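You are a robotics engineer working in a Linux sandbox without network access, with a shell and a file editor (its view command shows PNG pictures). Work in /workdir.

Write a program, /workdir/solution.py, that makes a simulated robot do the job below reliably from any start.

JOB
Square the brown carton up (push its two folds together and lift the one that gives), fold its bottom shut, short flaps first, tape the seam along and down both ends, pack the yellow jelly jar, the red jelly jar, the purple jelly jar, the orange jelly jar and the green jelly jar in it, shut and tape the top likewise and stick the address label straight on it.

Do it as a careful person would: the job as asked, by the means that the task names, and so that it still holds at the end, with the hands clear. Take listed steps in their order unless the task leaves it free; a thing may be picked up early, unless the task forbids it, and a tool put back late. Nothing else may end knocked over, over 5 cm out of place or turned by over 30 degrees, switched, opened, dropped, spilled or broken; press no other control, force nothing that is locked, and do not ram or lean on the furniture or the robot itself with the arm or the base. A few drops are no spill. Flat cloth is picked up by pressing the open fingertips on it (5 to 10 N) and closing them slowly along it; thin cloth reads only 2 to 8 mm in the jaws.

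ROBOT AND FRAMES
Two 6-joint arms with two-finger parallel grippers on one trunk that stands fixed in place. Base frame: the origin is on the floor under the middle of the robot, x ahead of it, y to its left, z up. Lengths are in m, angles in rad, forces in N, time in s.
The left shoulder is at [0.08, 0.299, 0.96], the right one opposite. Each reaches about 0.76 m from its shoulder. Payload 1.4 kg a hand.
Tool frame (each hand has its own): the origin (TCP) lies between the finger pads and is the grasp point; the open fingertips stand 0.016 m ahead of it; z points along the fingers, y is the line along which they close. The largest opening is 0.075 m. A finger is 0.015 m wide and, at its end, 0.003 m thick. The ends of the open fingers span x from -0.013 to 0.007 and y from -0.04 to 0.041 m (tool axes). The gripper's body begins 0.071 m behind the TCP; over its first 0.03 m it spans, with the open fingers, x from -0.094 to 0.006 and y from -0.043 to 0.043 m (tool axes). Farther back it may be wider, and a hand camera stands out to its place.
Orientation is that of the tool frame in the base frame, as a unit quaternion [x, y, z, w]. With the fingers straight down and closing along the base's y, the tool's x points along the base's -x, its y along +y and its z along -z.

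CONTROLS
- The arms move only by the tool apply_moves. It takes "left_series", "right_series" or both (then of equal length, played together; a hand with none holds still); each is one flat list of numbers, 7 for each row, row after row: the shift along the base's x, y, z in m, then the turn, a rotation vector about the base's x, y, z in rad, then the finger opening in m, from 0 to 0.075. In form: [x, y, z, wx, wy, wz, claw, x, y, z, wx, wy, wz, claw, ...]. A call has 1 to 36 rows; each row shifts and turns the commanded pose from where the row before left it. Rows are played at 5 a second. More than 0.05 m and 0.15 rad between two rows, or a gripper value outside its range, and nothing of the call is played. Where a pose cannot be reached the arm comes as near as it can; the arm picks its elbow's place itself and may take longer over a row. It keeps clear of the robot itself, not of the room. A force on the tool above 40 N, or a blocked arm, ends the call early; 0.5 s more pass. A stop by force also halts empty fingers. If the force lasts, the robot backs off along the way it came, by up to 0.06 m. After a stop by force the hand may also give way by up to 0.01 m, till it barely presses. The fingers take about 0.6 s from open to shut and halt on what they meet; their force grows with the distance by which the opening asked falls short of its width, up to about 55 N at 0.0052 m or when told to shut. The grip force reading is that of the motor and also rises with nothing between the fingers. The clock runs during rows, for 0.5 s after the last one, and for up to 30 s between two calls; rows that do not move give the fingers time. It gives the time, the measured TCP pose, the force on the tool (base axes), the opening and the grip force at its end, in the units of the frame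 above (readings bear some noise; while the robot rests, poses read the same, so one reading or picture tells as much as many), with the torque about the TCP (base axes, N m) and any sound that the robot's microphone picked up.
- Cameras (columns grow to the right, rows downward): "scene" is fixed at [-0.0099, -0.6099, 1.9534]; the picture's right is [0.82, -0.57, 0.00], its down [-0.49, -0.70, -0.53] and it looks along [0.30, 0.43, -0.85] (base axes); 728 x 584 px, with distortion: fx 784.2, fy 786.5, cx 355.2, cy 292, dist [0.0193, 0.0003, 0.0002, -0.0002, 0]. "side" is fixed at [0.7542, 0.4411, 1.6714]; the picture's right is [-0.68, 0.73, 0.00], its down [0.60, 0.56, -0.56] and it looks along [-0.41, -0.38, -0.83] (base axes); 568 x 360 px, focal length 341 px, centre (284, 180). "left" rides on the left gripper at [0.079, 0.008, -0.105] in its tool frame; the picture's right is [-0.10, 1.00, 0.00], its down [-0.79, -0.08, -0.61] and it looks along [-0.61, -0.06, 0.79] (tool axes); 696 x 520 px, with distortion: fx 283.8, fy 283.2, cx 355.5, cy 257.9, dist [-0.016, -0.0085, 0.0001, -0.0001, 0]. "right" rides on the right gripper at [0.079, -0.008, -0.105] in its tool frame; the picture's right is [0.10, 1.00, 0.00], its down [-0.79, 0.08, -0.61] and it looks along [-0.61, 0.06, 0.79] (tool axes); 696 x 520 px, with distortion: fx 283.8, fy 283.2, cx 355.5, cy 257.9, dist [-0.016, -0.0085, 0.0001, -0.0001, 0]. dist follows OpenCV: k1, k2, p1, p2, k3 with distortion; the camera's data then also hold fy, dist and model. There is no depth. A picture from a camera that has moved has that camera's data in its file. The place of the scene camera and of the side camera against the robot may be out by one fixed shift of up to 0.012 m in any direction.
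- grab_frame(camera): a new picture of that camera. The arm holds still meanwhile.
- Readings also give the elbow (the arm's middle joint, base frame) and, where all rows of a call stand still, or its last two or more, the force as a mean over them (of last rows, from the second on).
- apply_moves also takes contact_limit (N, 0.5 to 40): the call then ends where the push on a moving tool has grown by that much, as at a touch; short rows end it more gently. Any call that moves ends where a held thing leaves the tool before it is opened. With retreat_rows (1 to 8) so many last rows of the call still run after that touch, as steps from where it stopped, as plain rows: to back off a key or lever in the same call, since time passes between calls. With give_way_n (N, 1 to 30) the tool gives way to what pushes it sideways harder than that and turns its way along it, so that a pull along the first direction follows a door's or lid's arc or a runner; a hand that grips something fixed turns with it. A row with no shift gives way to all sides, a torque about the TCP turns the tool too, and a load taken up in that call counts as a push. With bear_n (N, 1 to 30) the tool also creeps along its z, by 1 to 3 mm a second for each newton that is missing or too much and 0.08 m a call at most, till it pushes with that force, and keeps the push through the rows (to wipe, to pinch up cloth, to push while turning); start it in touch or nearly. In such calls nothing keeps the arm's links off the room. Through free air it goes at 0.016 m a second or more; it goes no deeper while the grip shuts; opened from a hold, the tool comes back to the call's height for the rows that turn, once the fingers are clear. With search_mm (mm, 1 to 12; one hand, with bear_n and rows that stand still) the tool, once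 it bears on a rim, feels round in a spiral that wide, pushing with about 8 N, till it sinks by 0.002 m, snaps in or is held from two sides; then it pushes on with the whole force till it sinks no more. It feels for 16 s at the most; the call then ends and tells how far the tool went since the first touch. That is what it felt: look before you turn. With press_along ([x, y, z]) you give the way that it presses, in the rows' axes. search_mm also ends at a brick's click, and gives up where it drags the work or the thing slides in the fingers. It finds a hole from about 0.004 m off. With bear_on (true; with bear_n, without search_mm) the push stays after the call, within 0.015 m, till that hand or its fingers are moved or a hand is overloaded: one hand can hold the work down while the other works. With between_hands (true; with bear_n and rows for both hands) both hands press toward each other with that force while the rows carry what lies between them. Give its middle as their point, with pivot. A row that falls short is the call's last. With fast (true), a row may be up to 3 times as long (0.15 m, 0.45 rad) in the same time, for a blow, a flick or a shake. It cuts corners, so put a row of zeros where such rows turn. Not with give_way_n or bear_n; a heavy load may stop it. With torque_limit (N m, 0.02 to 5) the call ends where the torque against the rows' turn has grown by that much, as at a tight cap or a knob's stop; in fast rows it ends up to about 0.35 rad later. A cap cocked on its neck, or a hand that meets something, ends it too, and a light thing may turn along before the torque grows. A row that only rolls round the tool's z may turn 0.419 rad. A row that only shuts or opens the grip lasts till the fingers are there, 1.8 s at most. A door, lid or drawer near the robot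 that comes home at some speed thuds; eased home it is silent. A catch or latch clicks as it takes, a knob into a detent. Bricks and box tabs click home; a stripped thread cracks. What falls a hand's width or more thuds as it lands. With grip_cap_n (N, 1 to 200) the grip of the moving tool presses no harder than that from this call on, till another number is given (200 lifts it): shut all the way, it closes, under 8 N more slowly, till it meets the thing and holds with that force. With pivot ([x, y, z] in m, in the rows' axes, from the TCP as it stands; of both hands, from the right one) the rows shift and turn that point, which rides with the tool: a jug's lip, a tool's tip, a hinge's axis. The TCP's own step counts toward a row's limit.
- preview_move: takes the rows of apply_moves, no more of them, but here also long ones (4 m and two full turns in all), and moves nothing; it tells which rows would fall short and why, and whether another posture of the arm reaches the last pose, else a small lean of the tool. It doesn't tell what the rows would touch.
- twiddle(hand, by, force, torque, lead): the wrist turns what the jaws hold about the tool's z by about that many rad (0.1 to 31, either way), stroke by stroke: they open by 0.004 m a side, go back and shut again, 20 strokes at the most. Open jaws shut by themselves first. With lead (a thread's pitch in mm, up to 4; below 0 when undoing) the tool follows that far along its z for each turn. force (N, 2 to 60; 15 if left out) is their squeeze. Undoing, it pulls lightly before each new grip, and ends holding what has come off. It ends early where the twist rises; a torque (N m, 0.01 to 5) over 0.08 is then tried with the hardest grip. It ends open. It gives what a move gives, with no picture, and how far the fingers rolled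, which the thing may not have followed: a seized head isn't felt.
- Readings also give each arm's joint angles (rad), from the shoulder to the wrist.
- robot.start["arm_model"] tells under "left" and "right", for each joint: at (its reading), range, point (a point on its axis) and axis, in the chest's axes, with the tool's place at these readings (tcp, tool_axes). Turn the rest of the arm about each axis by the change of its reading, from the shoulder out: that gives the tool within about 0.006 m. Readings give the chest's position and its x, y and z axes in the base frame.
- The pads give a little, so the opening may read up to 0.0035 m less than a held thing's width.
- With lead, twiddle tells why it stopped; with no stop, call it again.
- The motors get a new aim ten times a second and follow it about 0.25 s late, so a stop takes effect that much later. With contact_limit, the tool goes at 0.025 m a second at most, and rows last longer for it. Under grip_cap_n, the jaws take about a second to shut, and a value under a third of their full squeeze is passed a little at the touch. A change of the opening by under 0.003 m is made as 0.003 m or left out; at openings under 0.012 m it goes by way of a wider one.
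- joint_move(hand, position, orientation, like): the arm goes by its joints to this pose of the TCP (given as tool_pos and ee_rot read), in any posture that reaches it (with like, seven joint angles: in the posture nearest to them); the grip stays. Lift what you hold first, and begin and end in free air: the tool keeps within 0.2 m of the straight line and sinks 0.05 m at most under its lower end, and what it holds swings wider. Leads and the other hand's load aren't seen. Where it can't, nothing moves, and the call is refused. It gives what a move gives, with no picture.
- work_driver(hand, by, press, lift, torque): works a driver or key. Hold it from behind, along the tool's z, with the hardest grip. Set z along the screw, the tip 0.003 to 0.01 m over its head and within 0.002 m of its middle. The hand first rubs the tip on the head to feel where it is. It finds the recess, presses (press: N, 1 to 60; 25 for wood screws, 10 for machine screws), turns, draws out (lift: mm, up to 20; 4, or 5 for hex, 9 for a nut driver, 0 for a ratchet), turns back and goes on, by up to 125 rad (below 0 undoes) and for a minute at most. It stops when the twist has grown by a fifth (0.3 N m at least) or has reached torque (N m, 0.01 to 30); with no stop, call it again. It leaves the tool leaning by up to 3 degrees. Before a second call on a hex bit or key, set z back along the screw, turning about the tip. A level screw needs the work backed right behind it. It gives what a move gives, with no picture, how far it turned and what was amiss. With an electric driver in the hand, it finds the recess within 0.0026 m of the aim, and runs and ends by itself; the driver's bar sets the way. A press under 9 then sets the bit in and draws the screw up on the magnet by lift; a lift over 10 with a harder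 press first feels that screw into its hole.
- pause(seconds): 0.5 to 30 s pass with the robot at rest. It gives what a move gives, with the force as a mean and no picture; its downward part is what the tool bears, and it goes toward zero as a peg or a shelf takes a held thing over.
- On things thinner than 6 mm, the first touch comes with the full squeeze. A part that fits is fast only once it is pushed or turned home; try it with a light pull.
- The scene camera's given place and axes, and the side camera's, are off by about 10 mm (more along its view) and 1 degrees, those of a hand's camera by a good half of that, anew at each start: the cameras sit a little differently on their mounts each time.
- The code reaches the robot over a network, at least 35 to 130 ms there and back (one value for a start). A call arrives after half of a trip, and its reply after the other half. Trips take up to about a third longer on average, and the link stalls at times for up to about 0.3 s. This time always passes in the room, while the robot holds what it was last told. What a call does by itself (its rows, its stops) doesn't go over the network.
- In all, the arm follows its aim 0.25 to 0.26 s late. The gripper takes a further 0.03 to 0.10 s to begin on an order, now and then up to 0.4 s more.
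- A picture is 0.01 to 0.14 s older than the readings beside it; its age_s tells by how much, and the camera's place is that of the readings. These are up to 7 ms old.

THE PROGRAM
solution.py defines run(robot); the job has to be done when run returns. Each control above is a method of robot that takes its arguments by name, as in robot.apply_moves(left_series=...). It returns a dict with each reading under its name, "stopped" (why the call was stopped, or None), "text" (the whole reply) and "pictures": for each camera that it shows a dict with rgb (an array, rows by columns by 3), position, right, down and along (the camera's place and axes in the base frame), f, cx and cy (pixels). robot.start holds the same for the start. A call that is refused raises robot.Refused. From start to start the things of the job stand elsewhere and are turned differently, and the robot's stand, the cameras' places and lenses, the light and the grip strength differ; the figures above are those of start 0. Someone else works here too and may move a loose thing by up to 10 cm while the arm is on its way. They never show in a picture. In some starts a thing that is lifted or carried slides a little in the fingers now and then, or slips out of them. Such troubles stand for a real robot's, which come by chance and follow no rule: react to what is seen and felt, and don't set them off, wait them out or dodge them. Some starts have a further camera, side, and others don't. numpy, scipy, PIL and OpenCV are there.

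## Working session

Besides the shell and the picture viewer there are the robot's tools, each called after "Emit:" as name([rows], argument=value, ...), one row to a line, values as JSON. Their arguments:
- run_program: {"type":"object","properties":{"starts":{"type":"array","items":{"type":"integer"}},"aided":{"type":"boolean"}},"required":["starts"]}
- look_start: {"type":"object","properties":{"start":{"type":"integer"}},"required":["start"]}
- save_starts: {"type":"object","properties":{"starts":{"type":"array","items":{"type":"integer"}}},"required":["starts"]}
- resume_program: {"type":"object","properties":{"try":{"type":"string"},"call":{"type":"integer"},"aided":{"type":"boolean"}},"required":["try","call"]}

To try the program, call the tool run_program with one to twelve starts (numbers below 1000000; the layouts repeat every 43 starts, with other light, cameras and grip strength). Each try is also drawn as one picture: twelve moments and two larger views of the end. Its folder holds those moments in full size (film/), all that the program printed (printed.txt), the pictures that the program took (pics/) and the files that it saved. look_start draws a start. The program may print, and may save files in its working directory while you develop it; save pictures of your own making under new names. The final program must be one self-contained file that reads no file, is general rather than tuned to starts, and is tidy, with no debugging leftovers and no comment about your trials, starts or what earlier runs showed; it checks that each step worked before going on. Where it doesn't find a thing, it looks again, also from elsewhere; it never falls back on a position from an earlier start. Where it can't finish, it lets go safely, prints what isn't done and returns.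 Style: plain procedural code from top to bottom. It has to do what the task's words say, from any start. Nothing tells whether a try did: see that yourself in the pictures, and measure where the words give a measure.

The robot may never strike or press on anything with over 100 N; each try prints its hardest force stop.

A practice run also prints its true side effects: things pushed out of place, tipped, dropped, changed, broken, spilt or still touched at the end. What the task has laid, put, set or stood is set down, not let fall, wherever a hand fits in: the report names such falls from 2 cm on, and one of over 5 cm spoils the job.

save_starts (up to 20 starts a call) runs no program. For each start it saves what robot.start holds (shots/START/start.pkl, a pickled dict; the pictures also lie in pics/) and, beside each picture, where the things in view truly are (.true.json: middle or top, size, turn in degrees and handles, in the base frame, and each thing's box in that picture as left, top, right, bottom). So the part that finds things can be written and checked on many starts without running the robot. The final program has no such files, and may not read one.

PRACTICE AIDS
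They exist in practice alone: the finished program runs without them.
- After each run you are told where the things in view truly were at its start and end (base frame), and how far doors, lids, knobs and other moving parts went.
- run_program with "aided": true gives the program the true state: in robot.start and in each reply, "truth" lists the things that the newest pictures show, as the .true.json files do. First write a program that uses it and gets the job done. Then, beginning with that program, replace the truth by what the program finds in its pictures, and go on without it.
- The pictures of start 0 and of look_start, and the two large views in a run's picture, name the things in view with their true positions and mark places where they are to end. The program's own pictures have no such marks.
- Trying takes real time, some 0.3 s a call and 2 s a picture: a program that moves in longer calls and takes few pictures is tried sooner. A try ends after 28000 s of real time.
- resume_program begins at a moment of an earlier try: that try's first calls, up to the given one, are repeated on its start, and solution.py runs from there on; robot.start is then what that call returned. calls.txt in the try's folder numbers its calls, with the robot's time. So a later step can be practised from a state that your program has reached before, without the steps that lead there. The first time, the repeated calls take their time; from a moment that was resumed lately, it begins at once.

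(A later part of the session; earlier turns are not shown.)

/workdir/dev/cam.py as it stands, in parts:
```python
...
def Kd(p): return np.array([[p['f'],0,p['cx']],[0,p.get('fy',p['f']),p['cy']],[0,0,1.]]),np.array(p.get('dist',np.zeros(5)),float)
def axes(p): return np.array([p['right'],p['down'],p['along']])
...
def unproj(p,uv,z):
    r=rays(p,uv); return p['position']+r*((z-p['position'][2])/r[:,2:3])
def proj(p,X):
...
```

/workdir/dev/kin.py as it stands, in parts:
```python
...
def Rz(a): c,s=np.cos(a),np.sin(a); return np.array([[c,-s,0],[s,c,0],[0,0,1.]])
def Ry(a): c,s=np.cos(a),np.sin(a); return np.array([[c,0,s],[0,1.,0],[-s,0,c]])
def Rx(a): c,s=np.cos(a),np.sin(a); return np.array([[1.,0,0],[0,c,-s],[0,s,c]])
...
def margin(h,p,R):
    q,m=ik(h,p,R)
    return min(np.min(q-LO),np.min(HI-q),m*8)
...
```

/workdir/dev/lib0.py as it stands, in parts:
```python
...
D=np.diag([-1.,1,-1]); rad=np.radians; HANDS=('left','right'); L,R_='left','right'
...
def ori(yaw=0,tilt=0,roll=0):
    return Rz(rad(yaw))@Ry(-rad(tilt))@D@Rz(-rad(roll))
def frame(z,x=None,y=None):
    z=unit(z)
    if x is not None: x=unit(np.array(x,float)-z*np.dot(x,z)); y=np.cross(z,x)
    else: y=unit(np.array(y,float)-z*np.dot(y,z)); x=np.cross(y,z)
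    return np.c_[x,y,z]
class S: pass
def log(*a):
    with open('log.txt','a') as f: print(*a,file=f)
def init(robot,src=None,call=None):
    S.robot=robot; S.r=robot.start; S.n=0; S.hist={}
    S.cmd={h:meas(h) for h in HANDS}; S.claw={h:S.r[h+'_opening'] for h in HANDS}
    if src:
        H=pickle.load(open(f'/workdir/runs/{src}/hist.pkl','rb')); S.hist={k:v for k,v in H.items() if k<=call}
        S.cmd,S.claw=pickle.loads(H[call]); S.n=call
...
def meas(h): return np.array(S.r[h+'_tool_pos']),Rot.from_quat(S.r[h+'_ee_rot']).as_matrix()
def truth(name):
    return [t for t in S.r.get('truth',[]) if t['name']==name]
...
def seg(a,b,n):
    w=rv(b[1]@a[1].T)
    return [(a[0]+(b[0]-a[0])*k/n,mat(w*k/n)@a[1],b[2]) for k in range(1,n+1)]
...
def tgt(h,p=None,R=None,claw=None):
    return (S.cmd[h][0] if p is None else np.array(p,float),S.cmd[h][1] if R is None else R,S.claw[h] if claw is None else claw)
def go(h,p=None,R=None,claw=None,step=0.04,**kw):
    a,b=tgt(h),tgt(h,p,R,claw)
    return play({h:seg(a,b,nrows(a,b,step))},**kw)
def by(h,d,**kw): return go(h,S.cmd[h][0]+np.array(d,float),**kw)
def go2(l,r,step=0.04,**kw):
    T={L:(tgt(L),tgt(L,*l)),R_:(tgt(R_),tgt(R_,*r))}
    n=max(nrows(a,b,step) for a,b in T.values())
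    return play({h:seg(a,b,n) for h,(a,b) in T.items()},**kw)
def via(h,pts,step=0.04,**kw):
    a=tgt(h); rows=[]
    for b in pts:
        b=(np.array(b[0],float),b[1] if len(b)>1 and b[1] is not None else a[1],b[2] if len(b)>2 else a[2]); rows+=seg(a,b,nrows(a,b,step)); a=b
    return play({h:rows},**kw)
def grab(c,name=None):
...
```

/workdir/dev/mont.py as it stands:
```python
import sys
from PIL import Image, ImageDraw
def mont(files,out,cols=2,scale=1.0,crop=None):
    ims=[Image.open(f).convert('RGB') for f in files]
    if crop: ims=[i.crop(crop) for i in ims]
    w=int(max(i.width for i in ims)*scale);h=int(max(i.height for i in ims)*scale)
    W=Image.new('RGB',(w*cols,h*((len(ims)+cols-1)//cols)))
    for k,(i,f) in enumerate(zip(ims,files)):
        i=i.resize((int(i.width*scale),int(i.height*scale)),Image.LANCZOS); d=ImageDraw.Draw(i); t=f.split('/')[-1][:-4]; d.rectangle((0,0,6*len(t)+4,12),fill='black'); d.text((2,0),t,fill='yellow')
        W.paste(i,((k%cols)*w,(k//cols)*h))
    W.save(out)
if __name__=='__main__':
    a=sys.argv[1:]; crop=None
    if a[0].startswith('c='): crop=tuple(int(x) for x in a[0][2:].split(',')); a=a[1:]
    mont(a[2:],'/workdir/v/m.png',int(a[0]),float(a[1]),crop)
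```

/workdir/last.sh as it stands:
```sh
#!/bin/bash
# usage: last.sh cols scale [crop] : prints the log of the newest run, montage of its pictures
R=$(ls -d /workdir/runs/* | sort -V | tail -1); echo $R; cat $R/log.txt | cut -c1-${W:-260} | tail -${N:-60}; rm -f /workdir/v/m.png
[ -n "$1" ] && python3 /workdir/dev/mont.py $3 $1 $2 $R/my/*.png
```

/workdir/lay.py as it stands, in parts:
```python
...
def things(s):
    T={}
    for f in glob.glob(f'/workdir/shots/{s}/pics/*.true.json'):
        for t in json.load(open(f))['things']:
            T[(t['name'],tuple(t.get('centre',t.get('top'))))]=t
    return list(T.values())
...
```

```bash
cd /workdir; ./last.sh 1 1.0; cat $(ls -d runs/* | tail -1)/calls.txt | head -7
```

```text
/workdir/runs/011_start17
#5 [8]  L[0.422 0.205 0.756] e[ 2 10  3] r2 F[-2  3  2] o0 g41 R[ 0.421 -0.175  0.754] e[ 1 -7 -1] r2 F[ 0 -2  0] o0 g41  C[0.446, 0.094, 0.742] y-90 t0 bb:0 bw:178 fb:0 lb:0 lt:0 lw:2 rb:-0 rw:2
#6 [10]  L[0.421 0.205 0.756] e[ 2 23  3] r4 F[-1  6  3] o0 g41 R[ 0.422 -0.173  0.752] e[  2 -19  -5] r4 F[ 0 -6  0] o0 g41  C[0.446, 0.094, 0.742] y-90 t0 bb:0 bw:178 fb:0 lb:0 lt:0 lw:2 rb:-0 rw:2
#7 [11]  L[0.421 0.204 0.756] e[ 1 36  3] r7 F[0 9 5] o0 g41 R[ 0.422 -0.172  0.752] e[  2 -33  -7] r7 F[ -2 -12   4] o0 g41  C[0.446, 0.094, 0.742] y-90 t0 bb:0 bw:178 fb:0 lb:0 lt:0 lw:2 rb:-0 rw:2
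#8 [12]  L[0.421 0.203 0.756] e[ 1 49  3] r9 F[ 0 12  5] o0 g41 R[ 0.422 -0.172  0.753] e[  2 -46  -9] r9 F[  1 -16   8] o0 g40  C[0.446, 0.094, 0.742] y-90 t0 bb:0 bw:178 fb:0 lb:0 lt:0 lw:2 rb:-0 rw:2
#9 [13]  L[0.421 0.202 0.756] e[ 1 62  3] r12 F[-1 15  9] o0 g41 R[ 0.423 -0.171  0.753] e[  3 -59 -11] r12 F[  0 -21  10] o0 g41  C[0.446, 0.095, 0.742] y-90 t0 bb:0 bw:178 fb:0 lb:0 lt:0 lw:2 rb:-0 rw:2
#10 [15]  L[0.421 0.201 0.756] e[ 1 76  3] r15 F[ 0 18 10] o0 g40 R[ 0.423 -0.17   0.753] e[  3 -72 -12] r14 F[ -3 -27  11] o0 g40  C[0.447, 0.095, 0.742] y-90 t0 bb:0 bw:178 fb:0 lb:0 lt:0 lw:2 rb:-0 rw:2
#11 [16]  L[0.421 0.2   0.756] e[ 1 89  3] r17 F[-2 20 11] o0 g40 R[ 0.423 -0.169  0.753] e[  3 -85 -14] r17 F[ -7 -31  15] o0 g40  C[0.447, 0.095, 0.742] y-90 t0 bb:0 bw:178 fb:0 lb:0 lt:0 lw:2 rb:-0 rw:2
#12 [17]  L[0.417 0.213 0.757] e[0 0 0] r0 F[1 1 0] o0 g41 R[ 0.423 -0.171  0.755] e[0 0 0] r0 F[1 0 1] o0 g0  STOP stopped in row 2 (right hand): the force on the tool passed its limit at 44 N (the reading C[0.445, 0.102, 0.742] y-89 t0 bb:0 bw:178 fb:0 lb:0 
1 2.5 s apply_moves
2 3.9 s apply_moves
3 5.6 s apply_moves
4 7.2 s apply_moves
5 8.5 s apply_moves
6 9.7 s apply_moves
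7 10.9 s apply_moves
```

```bash
cd /workdir; cat > solution.py <<'E'
import sys; sys.path.insert(0,'/workdir/dev')
from lib0 import *
tip=lambda p,R: np.array(p)-0.016*R[:,2]
def run(robot):
    init(robot,'010_start17',3)
    X=0.42
    by(R_,[0,0,0.08])
    by(L,[0,-0.05,0],step=0.01)
    RL=frame([0.0,-0.62,-0.78],x=[-1,0,0]); RR=frame([0.0,0.25,-0.97],x=[-1,0,0])
    go(L,tip([X,0.168,0.76],RL),RL)
    go2((tip([X,0.168,0.738],RL),RL),(tip([X,-0.228,0.80],RR),RR))
    go(R_,tip([X,-0.228,0.742],RR))
    for k in range(8):
        pl,Rl=S.cmd[L]; pr,Rr=S.cmd[R_]
        go2((pl+[0,-0.014,0],Rx(-rad(2.5))@Rl),(pr+[0,0.014,0.001],Rx(rad(2.5))@Rr),step=0.005)
        t=truth('brown carton right wall') or truth('brown carton left wall')
        if t and t[0]['now']>6 or S.r['stopped']: break
    for h in HANDS: S.cmd[h]=tgt(h)[:2]
    go2(meas(L),meas(R_))
    go2((S.cmd[L][0]+[0,0.01,0.15],),(S.cmd[R_][0]+[0,-0.01,0.12],))
    go(R_,[0.33,-0.10,0.80],ori(15,35),claw=0.075); grab('right')
    go(R_,[0.37,-0.04,0.775],ori(15,30),claw=0.075); grab('right')
E
```

```text
(no output)
```

Emit:
resume_program(try="010_start17", call=3, aided=true)

```text
start 17: the program ran to its end; ended at 27 s after 18 calls; force stops 1, the hardest at 45 N; side effects: none; picture: runs/012_start17/film.png
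truly, at the start (base frame, m): brown carton middle [0.445, 0.085, 0.742], turned -90.0 degrees; jelly jar middle [0.331, 0.439, 0.772], turned 65.0 degrees; brown carton inside top [0.4, 0.085, 0.818], turned -90.0 degrees; jelly jar middle [0.409, 0.342, 0.772], turned -115.0 degrees; jelly jar middle [0.426, 0.441, 0.772], turned -154.0 degrees; jelly jar middle [0.51, -0.43, 0.772], turned -110.0 degrees; jelly jar middle [0.369, -0.496, 0.772], turned 27.0 degrees; address label middle [0.54, 0.305, 0.815], turned -90.0 degrees; red tape gun middle [0.489, -0.303, 0.769], turned 5.0 degrees; parcel twine middle [0.61, -0.49, 0.778], turned -90.0 degrees; brown carton right bottom flap middle [0.36, -0.1, 0.744], turned to -0.0 degrees (shut 90.0, open 0.0); gift tag box middle [0.57, 0.535, 0.755], turned -82.0 degrees; brown carton right wall middle [0.445, -0.1, 0.744], turned to 2.0 degrees (shut 90.0, open 0.0); brown carton back bottom flap middle [0.356, -0.065, 0.751], turned to 0.0 degrees (shut 90.0, open 0.0); brown carton back wall middle [0.445, -0.065, 0.751], turned to 178.0 degrees (shut 90.0, open 0.0); label feeder middle [0.566, 0.305, 0.777], turned -90.0 degrees
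truly, at the end (base frame, m): brown carton middle [0.45, 0.04, 0.742], turned -89.0 degrees; jelly jar middle [0.331, 0.439, 0.772], turned 65.0 degrees; brown carton inside top [0.405, 0.039, 0.819], turned -89.0 degrees; jelly jar middle [0.409, 0.342, 0.772], turned -115.0 degrees; jelly jar middle [0.426, 0.441, 0.772], turned -154.0 degrees; jelly jar middle [0.51, -0.43, 0.772], turned -110.0 degrees; jelly jar middle [0.369, -0.496, 0.772], turned 27.0 degrees; address label middle [0.54, 0.305, 0.815], turned -90.0 degrees; brown carton front bottom flap middle [0.361, 0.039, 0.742], turned to -0.0 degrees (shut 90.0, open 0.0); brown carton back bottom flap middle [0.363, -0.111, 0.751], turned to 0.0 degrees (shut 90.0, open 0.0); brown carton left bottom flap middle [0.364, 0.074, 0.748], turned to 0.0 degrees (shut 90.0, open 0.0); brown carton back wall middle [0.451, -0.11, 0.751], turned to 178.0 degrees (shut 90.0, open 0.0); brown carton right bottom flap middle [0.367, -0.146, 0.744], turned to -0.0 degrees (shut 90.0, open 0.0); brown carton left wall middle [0.449, 0.075, 0.748], turned to 2.0 degrees (shut 90.0, open 0.0); brown carton right wall middle [0.452, -0.145, 0.744], turned to 2.0 degrees (shut 90.0, open 0.0); brown carton front top flap middle [0.539, 0.041, 0.742], turned to -0.0 degrees (shut 90.0, open 0.0)
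truly, parts that move: brown carton right bottom flap turns from 90 (shut) to 0 (open) degrees: -0 at the start, -0 to -0 on the way, -0 at the end; brown carton right wall turns from 90 (shut) to 0 (open) degrees: 2 at the start, 2 to 2 on the way, 2 at the end; brown carton back bottom flap turns from 90 (shut) to 0 (open) degrees: 0 at the start, 0 to 0 on the way, 0 at the end; brown carton back wall turns from 90 (shut) to 0 (open) degrees: 178 at the start, 178 to 178 on the way, 178 at the end; brown carton left wall turns from 90 (shut) to 0 (open) degrees: 2 at the start, 2 to 2 on the way, 2 at the end; brown carton left bottom flap turns from 90 (shut) to 0 (open) degrees: 0 at the start, 0 to 0 on the way, 0 at the end; brown carton left top flap turns from 90 (shut) to 0 (open) degrees: 0 at the start, 0 to 0 on the way, 0 at the end; brown carton front bottom flap turns from 90 (shut) to 0 (open) degrees: 0 at the start, 0 to 0 on the way, -0 at the end
```

```bash
cd /workdir; W=210 ./last.sh 2 1.3 c=50,0,650,330
```

```text
/workdir/runs/012_start17
#4 [7]  R[ 0.42  -0.205  0.83 ] e[ 0 -1 -4] r0 F[-2  0 -2] o0 g41  C[0.445, 0.085, 0.742] y-90 t0 bw:178 fb:0 lb:0 lt:0 lw:2 rb:-0 rw:2
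#5 [8]  L[0.42  0.168 0.756] e[0 8 3] r1 F[-3  2  1] o0 g41  C[0.446, 0.057, 0.742] y-89 t0 bw:178 fb:0 lb:0 lt:0 lw:2 rb:-0 rw:2
#6 [10]  L[0.422 0.177 0.775] e[ 2 -1  3] r0 F[ 3 -2  1] o0 g40  C[0.445, 0.052, 0.742] y-89 t0 bb:0 bw:178 fb:0 lb:0 lt:0 lw:2 rb:-0 rw:2
#7 [11]  L[0.422 0.177 0.757] e[ 2 -1  7] r0 F[-2  1  3] o0 g41 R[ 0.419 -0.233  0.813] e[-1 -1 -3] r0 F[ 1 -1 -2] o0 g41  C[0.445, 0.052, 0.742] y-89 t0 bw:178 fb:0 lb:0 lt:0 lw:2 rb:-0 rw:2
#8 [12]  R[ 0.421 -0.232  0.76 ] e[1 0 2] r0 F[1 1 0] o0 g41  C[0.445, 0.052, 0.742] y-89 t0 bw:178 fb:0 lb:0 lt:0 lw:2 rb:-0 rw:2
#9 [14]  L[0.423 0.171 0.757] e[3 7 7] r1 F[2 4 3] o0 g40 R[ 0.421 -0.22   0.76 ] e[ 2 -2  2] r1 F[1 0 1] o0 g41  C[0.445, 0.05, 0.742] y-88 t0 bb:0 bw:178 lb:0 lt:0 lw:2 rb:-0 rw:2
#10 [15]  L[0.424 0.168 0.758] e[ 4 18  7] r4 F[0 8 6] o0 g41 R[ 0.42  -0.217  0.758] e[  0 -13  -1] r2 F[-1 -4  2] o0 g41  C[0.445, 0.049, 0.742] y-89 t0 bb:0 bw:178 lb:0 lt:0 lw:2 rb:-0 rw:2
#11 [16]  L[0.423 0.167 0.757] e[ 3 31  7] r6 F[-1 13 10] o0 g41 R[ 0.42  -0.216  0.758] e[  0 -26  -2] r5 F[ 1 -6  1] o0 g41  C[0.445, 0.049, 0.742] y-89 t0 bb:0 bw:178 lb:0 lt:0 lw:2 rb:-0 rw:2
#12 [17]  L[0.424 0.164 0.757] e[ 5 42  7] r8 F[-6 18 14] o0 g40 R[ 0.42  -0.217  0.758] e[  0 -41  -3] r8 F[ -2 -10   6] o0 g41  C[0.447, 0.047, 0.742] y-89 t0 bb:0 bw:178 lb:0 lt:0 lw:2 rb:-0 rw:2
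#13 [18]  L[0.427 0.16  0.757] e[ 7 52  7] r10 F[-6 23 15] o0 g41 R[ 0.421 -0.219  0.758] e[  1 -57  -4] r12 F[ -2 -17   9] o0 g40  C[0.449, 0.044, 0.742] y-89 t0 bb:0 bw:178 lb:0 lt:0 lw:2 rb:-0 rw:2
#14 [20]  L[0.428 0.158 0.757] e[ 8 64  7] r12 F[-6 27 20] o0 g41 R[ 0.421 -0.221  0.758] e[  1 -73  -5] r15 F[ -1 -20  12] o0 g41  C[0.45, 0.042, 0.742] y-89 t0 bb:0 bw:178 lb:0 lt:0 lw:2 rb:-0 rw:2
#15 [21]  L[0.43  0.162 0.757] e[0 0 0] r0 F[2 2 0] o0 g41 R[ 0.417 -0.229  0.757] e[0 0 0] r0 F[0 0 0] o0 g41  STOP stopped in row 3 (left hand): the force on the tool passed its limit at 45 N (the readings C[
#16 [22]  L[0.43  0.162 0.757] e[0 0 0] r0 F[1 2 2] o0 g41 R[ 0.418 -0.226  0.758] e[1 3 1] r1 F[0 0 0] o0 g41  C[0.45, 0.04, 0.742] y-89 t0 bb:0 bw:178 lb:0 lt:0 lw:2 rb:-0 rw:2
#17 [23]  L[0.427 0.167 0.903] e[-3 -4 -5] r1 F[-2 -1 -2] o0 g41 R[ 0.419 -0.231  0.874] e[ 2  8 -3] r2 F[-3  0 -2] o0 g42  C[0.45, 0.04, 0.742] y-89 t0 bb:0 bw:178 lb:0 lw:2 rb:-0 rt:-0 rw:2
#18 [25]  R[ 0.335 -0.09   0.803] e[ 5 10  3] r3 F[0 1 3] o75 g0  C[0.45, 0.04, 0.742] y-89 t0 bb:0 bw:178 fb:-0 lb:0 lt:0 lw:2 rb:-0 rw:2
#20 [27]  R[ 0.374 -0.035  0.777] e[4 5 2] r2 F[-2 -3  2] o75 g0  C[0.45, 0.04, 0.742] y-89 t0 bb:0 bt:0 bw:178 fb:-0 ft:-0 lb:0 lw:2 rb:-0
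```

View /workdir/v/m.png

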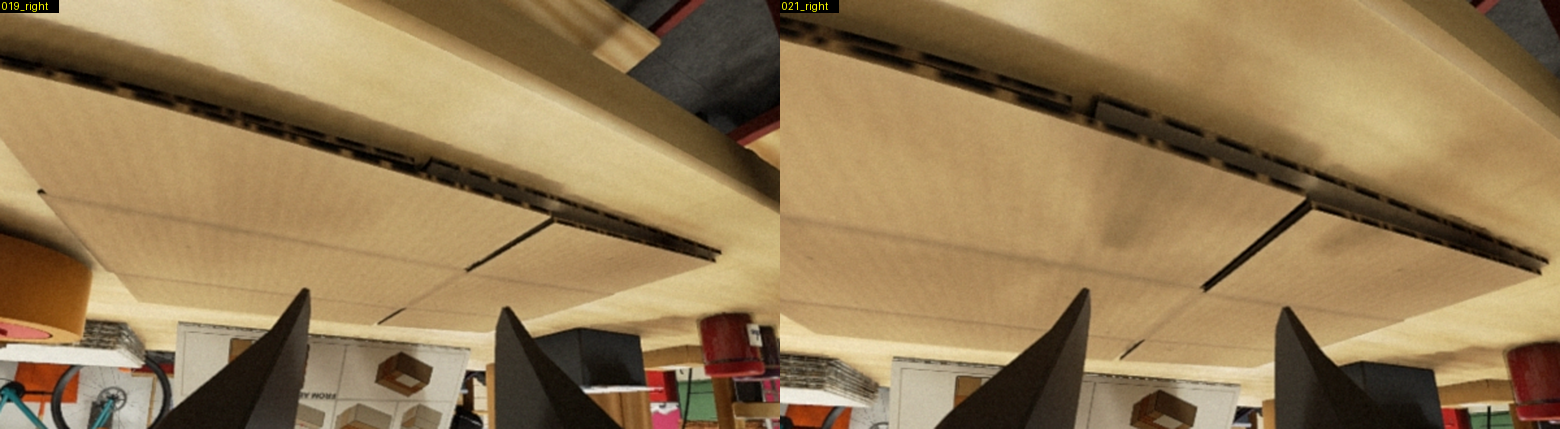

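```bash
cd /workdir; cat > solution.py <<'E'
import sys; sys.path.insert(0,'/workdir/dev')
from lib0 import *
tip=lambda p,R: np.array(p)-0.016*R[:,2]
def run(robot):
    init(robot,'012_start17',17)
    RR=frame([0.72,0.0,-0.69],x=[0,-1,0]); RL=ori(-30,10)
    go2(([0.45,0.0,0.85],RL),(tip([0.31,-0.17,0.84],RR),RR))
    go2(([0.45,-0.02,0.762],RL),(tip([0.31,-0.17,0.745],RR),RR),step=0.02)
    by(R_,[0.022,0,0],step=0.005)
    h=np.array([0.40,-0.17,0.749])
    for a1 in (20,50,90):
        via(R_,[(tip(h+0.068*np.array([-np.cos(rad(a)),0,np.sin(rad(a))]),RR),) for a in range({20:4,50:24,90:54}[a1],a1+1,4)],tag=f'a{a1}')
        p=S.cmd[R_][0]
        if a1>20:
            by(R_,[-0.07,0,0.0],hold=5,tag='back'); grab('side')
            if a1==50:
                go(R_,tip([0.31,-0.17,0.755],RR)); via(R_,[(tip(h+0.066*np.array([-np.cos(rad(a)),0,np.sin(rad(a))]),RR),) for a in range(8,51,6)])
    go(R_,hold=25)
E
```

```text
(no output)
```

Emit:
resume_program(try="012_start17", call=17, aided=true)

```text
start 17: the program ran to its end; ended at 50 s after 13 calls; force stops 1, the hardest at 45 N; side effects: pc carton back is still touched; picture: runs/013_start17/film.png
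truly, at the start (base frame, m): brown carton middle [0.445, 0.085, 0.742], turned -90.0 degrees; jelly jar middle [0.331, 0.439, 0.772], turned 65.0 degrees; brown carton inside top [0.4, 0.085, 0.818], turned -90.0 degrees; jelly jar middle [0.409, 0.342, 0.772], turned -115.0 degrees; jelly jar middle [0.426, 0.441, 0.772], turned -154.0 degrees; jelly jar middle [0.51, -0.43, 0.772], turned -110.0 degrees; jelly jar middle [0.369, -0.496, 0.772], turned 27.0 degrees; address label middle [0.54, 0.305, 0.815], turned -90.0 degrees; red tape gun middle [0.489, -0.303, 0.769], turned 5.0 degrees; parcel twine middle [0.61, -0.49, 0.778], turned -90.0 degrees; brown carton right bottom flap middle [0.36, -0.1, 0.744], turned to -0.0 degrees (shut 90.0, open 0.0); gift tag box middle [0.57, 0.535, 0.755], turned -82.0 degrees; brown carton right wall middle [0.445, -0.1, 0.744], turned to 2.0 degrees (shut 90.0, open 0.0); brown carton back bottom flap middle [0.356, -0.065, 0.751], turned to 0.0 degrees (shut 90.0, open 0.0); brown carton back wall middle [0.445, -0.065, 0.751], turned to 178.0 degrees (shut 90.0, open 0.0); label feeder middle [0.566, 0.305, 0.777], turned -90.0 degrees
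truly, at the end (base frame, m): brown carton middle [0.45, 0.04, 0.742], turned -89.0 degrees; jelly jar middle [0.331, 0.439, 0.772], turned 65.0 degrees; brown carton inside top [0.405, 0.039, 0.818], turned -89.0 degrees; jelly jar middle [0.409, 0.342, 0.772], turned -115.0 degrees; jelly jar middle [0.426, 0.441, 0.772], turned -154.0 degrees; jelly jar middle [0.51, -0.43, 0.772], turned -110.0 degrees; jelly jar middle [0.369, -0.496, 0.772], turned 27.0 degrees; address label middle [0.54, 0.305, 0.815], turned -90.0 degrees; brown carton back wall middle [0.452, -0.11, 0.751], turned to 178.0 degrees (shut 90.0, open 0.0); brown carton left wall middle [0.45, 0.075, 0.748], turned to 2.0 degrees (shut 90.0, open 0.0); brown carton back bottom flap middle [0.363, -0.111, 0.751], turned to 0.0 degrees (shut 90.0, open 0.0); brown carton right bottom flap middle [0.367, -0.146, 0.744], turned to -0.0 degrees (shut 90.0, open 0.0); brown carton front top flap middle [0.539, 0.041, 0.742], turned to 0.0 degrees (shut 90.0, open 0.0); brown carton front bottom flap middle [0.361, 0.039, 0.742], turned to 0.0 degrees (shut 90.0, open 0.0); brown carton back top flap middle [0.541, -0.109, 0.751], turned to 0.0 degrees (shut 90.0, open 0.0); brown carton right wall middle [0.452, -0.145, 0.744], turned to 2.0 degrees (shut 90.0, open 0.0)
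truly, parts that move: brown carton right bottom flap turns from 90 (shut) to 0 (open) degrees: -0 at the start, -0 to -0 on the way, -0 at the end; brown carton right wall turns from 90 (shut) to 0 (open) degrees: 2 at the start, 2 to 2 on the way, 2 at the end; brown carton back bottom flap turns from 90 (shut) to 0 (open) degrees: 0 at the start, 0 to 0 on the way, 0 at the end; brown carton back wall turns from 90 (shut) to 0 (open) degrees: 178 at the start, 178 to 178 on the way, 178 at the end; brown carton left wall turns from 90 (shut) to 0 (open) degrees: 2 at the start, 2 to 2 on the way, 2 at the end; brown carton left bottom flap turns from 90 (shut) to 0 (open) degrees: 0 at the start, 0 to 0 on the way, 0 at the end; brown carton left top flap turns from 90 (shut) to 0 (open) degrees: 0 at the start, 0 to 0 on the way, 0 at the end; brown carton front bottom flap turns from 90 (shut) to 0 (open) degrees: 0 at the start, 0 to 0 on the way, 0 at the end
```

```bash
cd /workdir; W=210 ./last.sh 2 1.6 c=150,50,500,330
```

```text
/workdir/runs/013_start17
#18 [27]  L[ 0.449 -0.005  0.851] e[-1 -5  1] r2 F[-8  6 -1] o0 g41 R[ 0.302 -0.161  0.852] e[3 9 1] r3 F[ 2  2 -1] o0 g41  C[0.45, 0.04, 0.742] y-89 t0 bb:0 bw:178 fb:-0 ft:-0 lb:0 lt:0 lw:2 rb:-0
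#19 [28]  L[ 0.45  -0.024  0.77 ] e[ 0 -4  8] r2 F[-6  6  2] o0 g41 R[ 0.301 -0.16   0.759] e[ 3 10  3] r3 F[-1  1  1] o0 g41  C[0.45, 0.04, 0.742] y-89 t0 bb:0 bt:0 bw:178 fb:0 ft:0 lw:2 rb:-0 rw:2
#20 [30]  R[ 0.322 -0.163  0.757] e[2 7 1] r3 F[-1  0  2] o0 g41  C[0.45, 0.04, 0.742] y-89 t0 bb:0 bt:0 bw:178 fb:0 ft:0 lw:2 rb:-0 rw:2
#21 [32] a20 R[ 0.327 -0.162  0.783] e[2 8 0] r2 F[ 0 -1 -2] o0 g40  C[0.45, 0.04, 0.742] y-89 t0 bb:0 bt:0 bw:178 fb:0 ft:0 lw:2 rb:-0 rw:2
#22 [34] a50 R[ 0.344 -0.163  0.809] e[ 1  8 -1] r3 F[ 0 -2 -2] o0 g41  C[0.45, 0.04, 0.742] y-89 t0 bb:0 bt:0 bw:178 fb:0 ft:0 lw:2 rb:-0 rw:2
#23 [36] back R[ 0.278 -0.159  0.811] e[ 5 11  1] r3 F[2 0 0] o0 g41  C[0.45, 0.04, 0.742] y-89 t0 bb:0 bt:0 bw:178 fb:0 ft:0 lw:2 rb:-0 rw:2
#25 [37]  R[ 0.3   -0.162  0.767] e[1 9 1] r3 F[-1  1  1] o0 g41  C[0.45, 0.04, 0.742] y-89 t0 bb:0 bt:0 bw:178 fb:0 ft:0 lw:2 rb:-0 rw:2
#26 [39]  R[ 0.347 -0.162  0.809] e[ 1  8 -1] r3 F[ 0 -1 -2] o0 g41  C[0.45, 0.04, 0.742] y-89 t0 bb:0 bt:0 bw:178 fb:0 ft:0 lw:2 rb:-0 rw:2
#27 [42] a90 R[ 0.39  -0.163  0.829] e[1 7 1] r3 F[-1 -1  1] o0 g41  C[0.45, 0.04, 0.742] y-89 t0 bb:0 bt:0 bw:178 fb:0 ft:0 lw:2 rb:-0 rw:2
#28 [44] back R[ 0.325 -0.16   0.83 ] e[ 7 11  2] r3 F[ 1  1 -1] o0 g40  C[0.45, 0.04, 0.742] y-89 t0 bb:0 bt:0 bw:178 fb:0 ft:0 lw:2 rb:-0 rw:2
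#30 [50]  R[ 0.325 -0.16   0.83 ] e[ 7 10  2] r3 F[ 1  1 -1] o0 g41  C[0.45, 0.04, 0.742] y-89 t0 bb:0 bt:0 bw:178 fb:0 ft:0 lw:2 rb:-0 rw:2
```

View /workdir/v/m.png

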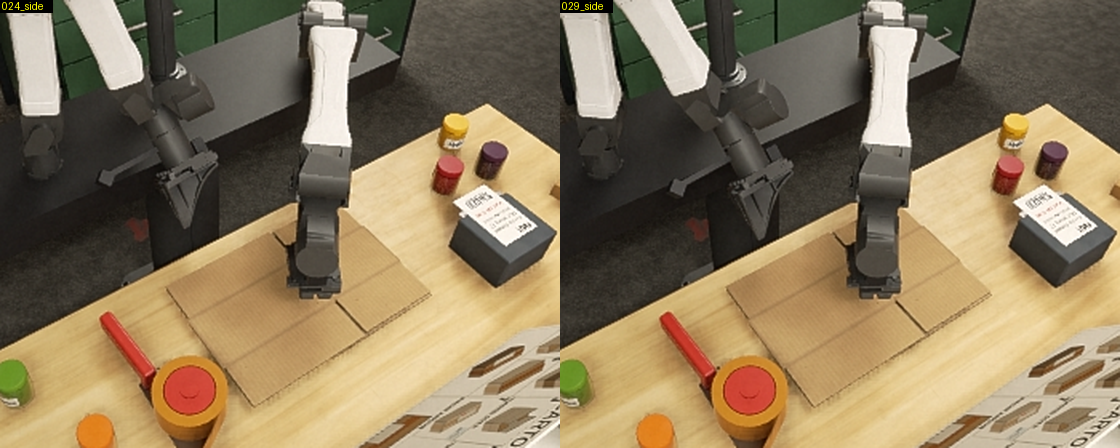

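```bash
cd /workdir
cat > solution.py <<'E'
import sys; sys.path.insert(0,'/workdir/dev')
from lib0 import *
def run(robot):
    init(robot); rng=np.random.default_rng(1); data=[]
    for h,s in ((L,1),(R_,-1)):
        o=L if h==R_ else R_
        go(o,[0.26,-s*0.45,1.0],ori(-s*30,10))
        k=0
        while k<26:
            p=np.array([rng.uniform(0.28,0.52),s*rng.uniform(-0.08,0.42),rng.uniform(0.88,1.08)])
            psi=np.degrees(np.arctan2(p[1]-s*0.3,p[0]-0.06))
            R=Rz(rad(psi))@Ry(-rad(rng.uniform(-5,45)))@Rx(rad(rng.uniform(-40,40)))@D@Rz(rad(rng.uniform(-95,95)))
            a=tgt(h); rows=seg(a,(p,R,0.075),20)
            if min(margin(h,q,Q) for q,Q,c in rows)<0.06: continue
            if (R@[-0.61,0,0.79])[2]>-0.45: continue
            if min((p+R@v)[2] for v in ([0.1,0,-0.11],[-0.09,0.07,-0.05],[-0.09,-0.07,-0.05]))<0.86: continue
            go(h,p,R,hold=1); pic=grab(h); k+=1
            data.append((h,S.n,{k_:v for k_,v in S.r.items() if k_.startswith(h)},pic))
    for c in ('scene','side'): data.append((c,S.n+1,None,grab(c)))
    pickle.dump((data,robot.start['arm_model']),open('cal.pkl','wb'))
    r=robot.preview_move(right_series=[0,0,0.01,0,0,0,0.07]); log(r['text'])
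E
```

```text
(no output)
```

Emit:
run_program(starts=[17,41])

```text
start 17: the program ran to its end; ended at 188 s after 109 calls; force stops 0; side effects: none; picture: runs/014_start17/film.png
truly, at the start (base frame, m): brown carton middle [0.445, 0.085, 0.742], turned -90.0 degrees; jelly jar middle [0.331, 0.439, 0.772], turned 65.0 degrees; brown carton inside top [0.4, 0.085, 0.818], turned -90.0 degrees; jelly jar middle [0.409, 0.342, 0.772], turned -115.0 degrees; jelly jar middle [0.426, 0.441, 0.772], turned -154.0 degrees; jelly jar middle [0.51, -0.43, 0.772], turned -110.0 degrees; jelly jar middle [0.369, -0.496, 0.772], turned 27.0 degrees; address label middle [0.54, 0.305, 0.815], turned -90.0 degrees; red tape gun middle [0.489, -0.303, 0.769], turned 5.0 degrees; parcel twine middle [0.61, -0.49, 0.778], turned -90.0 degrees; brown carton right bottom flap middle [0.36, -0.1, 0.744], turned to -0.0 degrees (shut 90.0, open 0.0); gift tag box middle [0.57, 0.535, 0.755], turned -82.0 degrees; brown carton right wall middle [0.445, -0.1, 0.744], turned to 2.0 degrees (shut 90.0, open 0.0); brown carton back bottom flap middle [0.356, -0.065, 0.751], turned to 0.0 degrees (shut 90.0, open 0.0); brown carton back wall middle [0.445, -0.065, 0.751], turned to 178.0 degrees (shut 90.0, open 0.0); label feeder middle [0.566, 0.305, 0.777], turned -90.0 degrees
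truly, at the end (base frame, m): brown carton middle [0.445, 0.085, 0.742], turned -90.0 degrees; jelly jar middle [0.331, 0.439, 0.772], turned 65.0 degrees; brown carton inside top [0.4, 0.085, 0.818], turned -90.0 degrees; jelly jar middle [0.409, 0.342, 0.772], turned -115.0 degrees; jelly jar middle [0.426, 0.441, 0.772], turned -154.0 degrees; jelly jar middle [0.51, -0.43, 0.772], turned -110.0 degrees; jelly jar middle [0.369, -0.496, 0.772], turned 27.0 degrees; address label middle [0.54, 0.305, 0.815], turned -90.0 degrees; red tape gun middle [0.489, -0.303, 0.769], turned 5.0 degrees; parcel twine middle [0.61, -0.49, 0.778], turned -90.0 degrees; brown carton back top flap middle [0.534, -0.065, 0.751], turned to 0.0 degrees (shut 90.0, open 0.0); brown carton back wall middle [0.445, -0.065, 0.751], turned to 178.0 degrees (shut 90.0, open 0.0); brown carton right bottom flap middle [0.36, -0.1, 0.744], turned to -0.0 degrees (shut 90.0, open 0.0); brown carton back bottom flap middle [0.356, -0.065, 0.751], turned to 0.0 degrees (shut 90.0, open 0.0); packing paper stack middle [0.835, -0.41, 0.758], turned -93.0 degrees; gift tag box middle [0.57, 0.535, 0.755], turned -82.0 degrees
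truly, parts that move: brown carton right bottom flap turns from 90 (shut) to 0 (open) degrees: -0 at the start, -0 to -0 on the way, -0 at the end; brown carton right wall turns from 90 (shut) to 0 (open) degrees: 2 at the start, 2 to 2 on the way, 2 at the end; brown carton back bottom flap turns from 90 (shut) to 0 (open) degrees: 0 at the start, 0 to 0 on the way, 0 at the end; brown carton back wall turns from 90 (shut) to 0 (open) degrees: 178 at the start, 178 to 178 on the way, 178 at the end; brown carton left bottom flap turns from 90 (shut) to 0 (open) degrees: 0 at the start, 0 to 0 on the way, 0 at the end; brown carton left wall turns from 90 (shut) to 0 (open) degrees: 2 at the start, 2 to 2 on the way, 2 at the end; brown carton front bottom flap turns from 90 (shut) to 0 (open) degrees: 0 at the start, 0 to 0 on the way, 0 at the end; brown carton left top flap turns from 90 (shut) to 0 (open) degrees: 0 at the start, 0 to 0 on the way, 0 at the end

start 41: the program ran to its end; ended at 183 s after 109 calls; force stops 0; side effects: none; picture: runs/014_start41/film.png
truly, at the start (base frame, m): brown carton middle [0.495, 0.085, 0.742], turned -90.0 degrees; jelly jar middle [0.505, 0.286, 0.772], turned -53.0 degrees; brown carton inside top [0.45, 0.085, 0.818], turned -90.0 degrees; jelly jar middle [0.38, 0.442, 0.772], turned 129.0 degrees; jelly jar middle [0.384, 0.286, 0.772], turned 28.0 degrees; jelly jar middle [0.38, -0.467, 0.772], turned 0.0 degrees; jelly jar middle [0.496, -0.469, 0.772], turned 12.0 degrees; address label middle [0.59, 0.305, 0.815], turned -90.0 degrees; red tape gun middle [0.539, -0.303, 0.769], turned 5.0 degrees; gift tag box middle [0.62, 0.535, 0.755], turned -82.0 degrees
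truly, at the end (base frame, m): brown carton middle [0.495, 0.085, 0.742], turned -90.0 degrees; jelly jar middle [0.505, 0.286, 0.772], turned -53.0 degrees; brown carton inside top [0.45, 0.085, 0.818], turned -90.0 degrees; jelly jar middle [0.38, 0.442, 0.772], turned 129.0 degrees; jelly jar middle [0.384, 0.286, 0.772], turned 28.0 degrees; jelly jar middle [0.38, -0.467, 0.772], turned 0.0 degrees; jelly jar middle [0.496, -0.469, 0.772], turned 12.0 degrees; address label middle [0.59, 0.305, 0.815], turned -90.0 degrees; red tape gun middle [0.539, -0.303, 0.769], turned 5.0 degrees; parcel twine middle [0.66, -0.49, 0.778], turned -90.0 degrees; brown carton right top flap middle [0.58, -0.1, 0.744], turned to -0.0 degrees (shut 90.0, open 0.0); brown carton back wall middle [0.495, -0.065, 0.751], turned to 178.0 degrees (shut 90.0, open 0.0); brown carton back top flap middle [0.584, -0.065, 0.751], turned to 0.0 degrees (shut 90.0, open 0.0); brown carton back bottom flap middle [0.406, -0.065, 0.751], turned to 0.0 degrees (shut 90.0, open 0.0); packing paper stack middle [0.885, -0.41, 0.758], turned -93.0 degrees; brown carton left bottom flap middle [0.41, 0.12, 0.748], turned to 0.0 degrees (shut 90.0, open 0.0)
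truly, parts that move: brown carton left bottom flap turns from 90 (shut) to 0 (open) degrees: 0 at the start, 0 to 0 on the way, 0 at the end; brown carton left wall turns from 90 (shut) to 0 (open) degrees: 2 at the start, 2 to 2 on the way, 2 at the end; brown carton front bottom flap turns from 90 (shut) to 0 (open) degrees: 0 at the start, 0 to 0 on the way, 0 at the end; brown carton left top flap turns from 90 (shut) to 0 (open) degrees: 0 at the start, 0 to 0 on the way, 0 at the end; brown carton front top flap turns from 90 (shut) to 0 (open) degrees: 0 at the start, 0 to 0 on the way, 0 at the end; brown carton back bottom flap turns from 90 (shut) to 0 (open) degrees: 0 at the start, 0 to 0 on the way, 0 at the end; brown carton right bottom flap turns from 90 (shut) to 0 (open) degrees: -0 at the start, -0 to -0 on the way, -0 at the end; brown carton back wall turns from 90 (shut) to 0 (open) degrees: 178 at the start, 178 to 178 on the way, 178 at the end
```

```bash
cd /workdir; N=6 ./last.sh; grep -c STOP runs/01[45]*/log.txt
```

```text
/workdir/runs/014_start41
#97 [171]  R[ 0.352 -0.113  0.916] e[0 1 2] r0 F[-3  0  0] o75 g0  
#99 [173]  R[ 0.393 -0.261  1.052] e[ 2  3 -1] r1 F[ 0  0 -1] o75 g0  
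#101 [176]  R[ 0.388 -0.382  0.898] e[0 1 4] r0 F[0 0 1] o75 g0  
#103 [179]  R[ 0.346 -0.404  0.961] e[ 2 -1  2] r1 F[1 0 0] o75 g0  
#105 [181]  R[ 0.51  -0.34   0.884] e[-3 -1  2] r0 F[-2  0  0] o75 g0  
every row is in reach
runs/014_start17/log.txt:0
runs/014_start41/log.txt:0
```

```bash
cd /workdir; cat > dev/ba.py <<'E'
import sys; sys.path.insert(0,'/workdir/dev')
from cam import *; from kin import *
import pickle, scipy.sparse as sp, scipy.sparse.linalg as spl
np.set_printoptions(precision=3,suppress=True,linewidth=200)
def norm(p,uv):
    K,d=Kd(p); return cv2.undistortPoints(np.array(uv,float).reshape(-1,1,2),K,d).reshape(-1,2)
def feats(p,hand):
    g=cv2.cvtColor(p['rgb'],cv2.COLOR_RGB2GRAY); g=cv2.createCLAHE(2.0,(6,6)).apply(g)
    m=np.full(g.shape,255,np.uint8); H,W=g.shape
    if hand:
        s=p['f']/284; cx,cy=p['cx'],p['cy']
        poly=np.array([[-100,-50],[-60,-50],[-65,100],[55,100],[50,-50],[90,-50],[230,110],[200,400],[-230,400],[-250,110]])*s+[cx,cy]
        cv2.fillPoly(m,[poly.astype(np.int32)],0)
    k,d=cv2.SIFT_create(2500,contrastThreshold=0.025).detectAndCompute(g,m)
    d=np.sqrt(d/d.sum(1,keepdims=True))
    return norm(p,[q.pt for q in k]),d
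def run(src):
    data,_=pickle.load(open(src+'/cal.pkl','rb'))
    F=[feats(d[3],d[0] in('left','right')) for d in data]; n=len(data)
    par={}
    def find(a):
        while par.setdefault(a,a)!=a: par[a]=par[par[a]]; a=par[a]
        return a
    for i in range(n):
        for j in range(i):
            Sm=F[i][1]@F[j][1].T; b=Sm.argmax(1); top=np.partition(Sm,-2,axis=1)[:,-2:]
            ok=(np.sqrt(2-2*top[:,1].clip(0,1))<0.75*np.sqrt(2-2*top[:,0].clip(0,1)))&(Sm.argmax(0)[b]==np.arange(len(b)))
            a=np.nonzero(ok)[0]; b=b[ok]
            if len(a)<25: continue
            E,m=cv2.findEssentialMat(F[i][0][a],F[j][0][b],np.eye(3),cv2.RANSAC,0.999,0.003)
            if E is None or m.sum()<20: continue
            for x,y in zip(a[m[:,0]>0],b[m[:,0]>0]): par[find((i,x))]=find((j,y))
    T={}
    for k in list(par): T.setdefault(find(k),[]).append(k)
    T=[t for t in T.values() if len({i for i,_ in t})==len(t)>=3]
    C=np.array([d[3]['position'] for d in data]); R=np.array([Rot.from_matrix(axes(d[3])).as_matrix() for d in data])
    ci=np.array([i for t in T for i,_ in t]); pi=np.array([k for k,t in enumerate(T) for _ in t]); ob=np.array([F[i][0][x] for t in T for i,x in t])
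    def tri():
        r=np.einsum('nij,ni->nj',R[ci],np.c_[ob,np.ones(len(ob))]); r/=np.linalg.norm(r,axis=1,keepdims=True)
        P=np.eye(3)-r[:,:,None]*r[:,None,:]; A=np.zeros((len(T),3,3)); B=np.zeros((len(T),3))
        np.add.at(A,pi,P); np.add.at(B,pi,np.einsum('nij,nj->ni',P,C[ci]))
        return np.linalg.solve(A+1e-9*np.eye(3),B[...,None])[...,0]
    C0,R0_=C.copy(),R.copy()
    for rnd,sig in enumerate([20,8,3,1.5,1,0.7,0.7]):
      if rnd<4: X=tri()
      for it in range(6):
        c=np.einsum('nij,nj->ni',R[ci],X[pi]-C[ci]); z=np.maximum(c[:,2],0.05); e=(c[:,:2]/z[:,None]-ob)*284
        bad=np.zeros(len(T),bool); bad[pi[c[:,2]<0.08]]=True
        w=1/np.sqrt(1+(e**2).sum(1)/sig**2)/sig*~bad[pi]
        Jc=np.zeros((len(ob),2,3)); Jc[:,0,0]=Jc[:,1,1]=1/z; Jc[:,:,2]=-c[:,:2]/z[:,None]**2; Jc*=284*w[:,None,None]
        JX=Jc@R[ci]; d=X[pi]-C[ci]; Jr=np.cross(JX,d[:,None,:])
        vals=np.concatenate([Jr,-JX,JX],2); cols=np.concatenate([ci[:,None]*6+np.arange(6),n*6+pi[:,None]*3+np.arange(3)],1)
        J=sp.csr_matrix((vals.ravel(),(np.repeat(np.arange(2*len(ob)),9),np.repeat(cols,2,0).ravel())),shape=(2*len(ob),n*6+3*len(T)))
        pw=np.r_[np.tile([10]*3+[50]*3,n),np.full(3*len(T),0.5)]**2.
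        p0=np.r_[np.c_[Rot.from_matrix(R.transpose(0,2,1)@R0_).as_rotvec(),C-C0].ravel(),np.zeros(3*len(T))]
        H=(J.T@J+sp.diags(pw)).tocsc(); g=J.T@(e*w[:,None]).ravel()+pw*p0
        m=n*6; Hb=np.array([[H[m+a::3,m+b::3].diagonal() for b in range(3)] for a in range(3)]).transpose(2,0,1)
        Hi=sp.bsr_matrix((np.linalg.inv(Hb),np.arange(len(T)),np.arange(len(T)+1))); Bm=H[:m,m:]; BH=Bm@Hi
        dc=-np.linalg.solve((H[:m,:m]-BH@Bm.T).toarray(),g[:m]-BH@g[m:]); dx=-Hi@(g[m:]+Bm.T@dc)
        dc=dc.reshape(n,6); R=R@Rot.from_rotvec(-dc[:,:3]).as_matrix(); C=C+dc[:,3:]; X=X+dx.reshape(-1,3)
      en=np.linalg.norm(e,axis=1); print(sig,len(T),len(ob),np.median(en),(en<1.5).mean())
    good=np.bincount(pi,en<1.0)>=3
    print(np.bincount(ci,en<1.0,n).astype(int))
    pickle.dump((C,R,X[good],np.bincount(ci,en<1.0,n)),open(src+'/ba.pkl','wb'))
if __name__=='__main__': run(sys.argv[1])
E
(time python3 dev/ba.py runs/014_start17) 2>&1 | tail -14 & (python3 dev/ba.py runs/014_start41 | tail -4) ; wait
```

```text
0.7 2083 9149 0.24238816018757614 0.9422887747294786
0.7 2083 9149 0.2416115228030972 0.9418515684774292
[129 166  91 230 295 271 206 172 244 121 171 147  63 437 325 221 199 288 254 397 274   2 273 254 298 249 118 112 187  54  59   6 222  66 100 101  29 101  76  75  62  47   0 258 151 188  86 138 230
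   0  36   5   0   0]
20 1544 7547 0.7360837054476699 0.8034980787067709
8 1544 7547 0.4610370069005274 0.8938651119650192
3 1544 7547 0.41447915927620205 0.906850404134093
1.5 1544 7547 0.38727162608978444 0.908440439909898
1 1544 7547 0.35679596693617377 0.9049953623956539
0.7 1544 7547 0.3236742065171502 0.8965151715913608
0.7 1544 7547 0.3216377002890827 0.8953226447595071
[ 92  27  39  14 168 176  42  37 159  76 135  67  40 267 159  21  20 241 108 211 171   0 181 232 124 148 157 144 249  89  96  35 213  82 152 117  83 111 111  93 116  65  22 263 202 291 133 114 238
  20  34  48 105   0]

real	3m34.127s
user	3m25.638s
sys	0m5.289s
```

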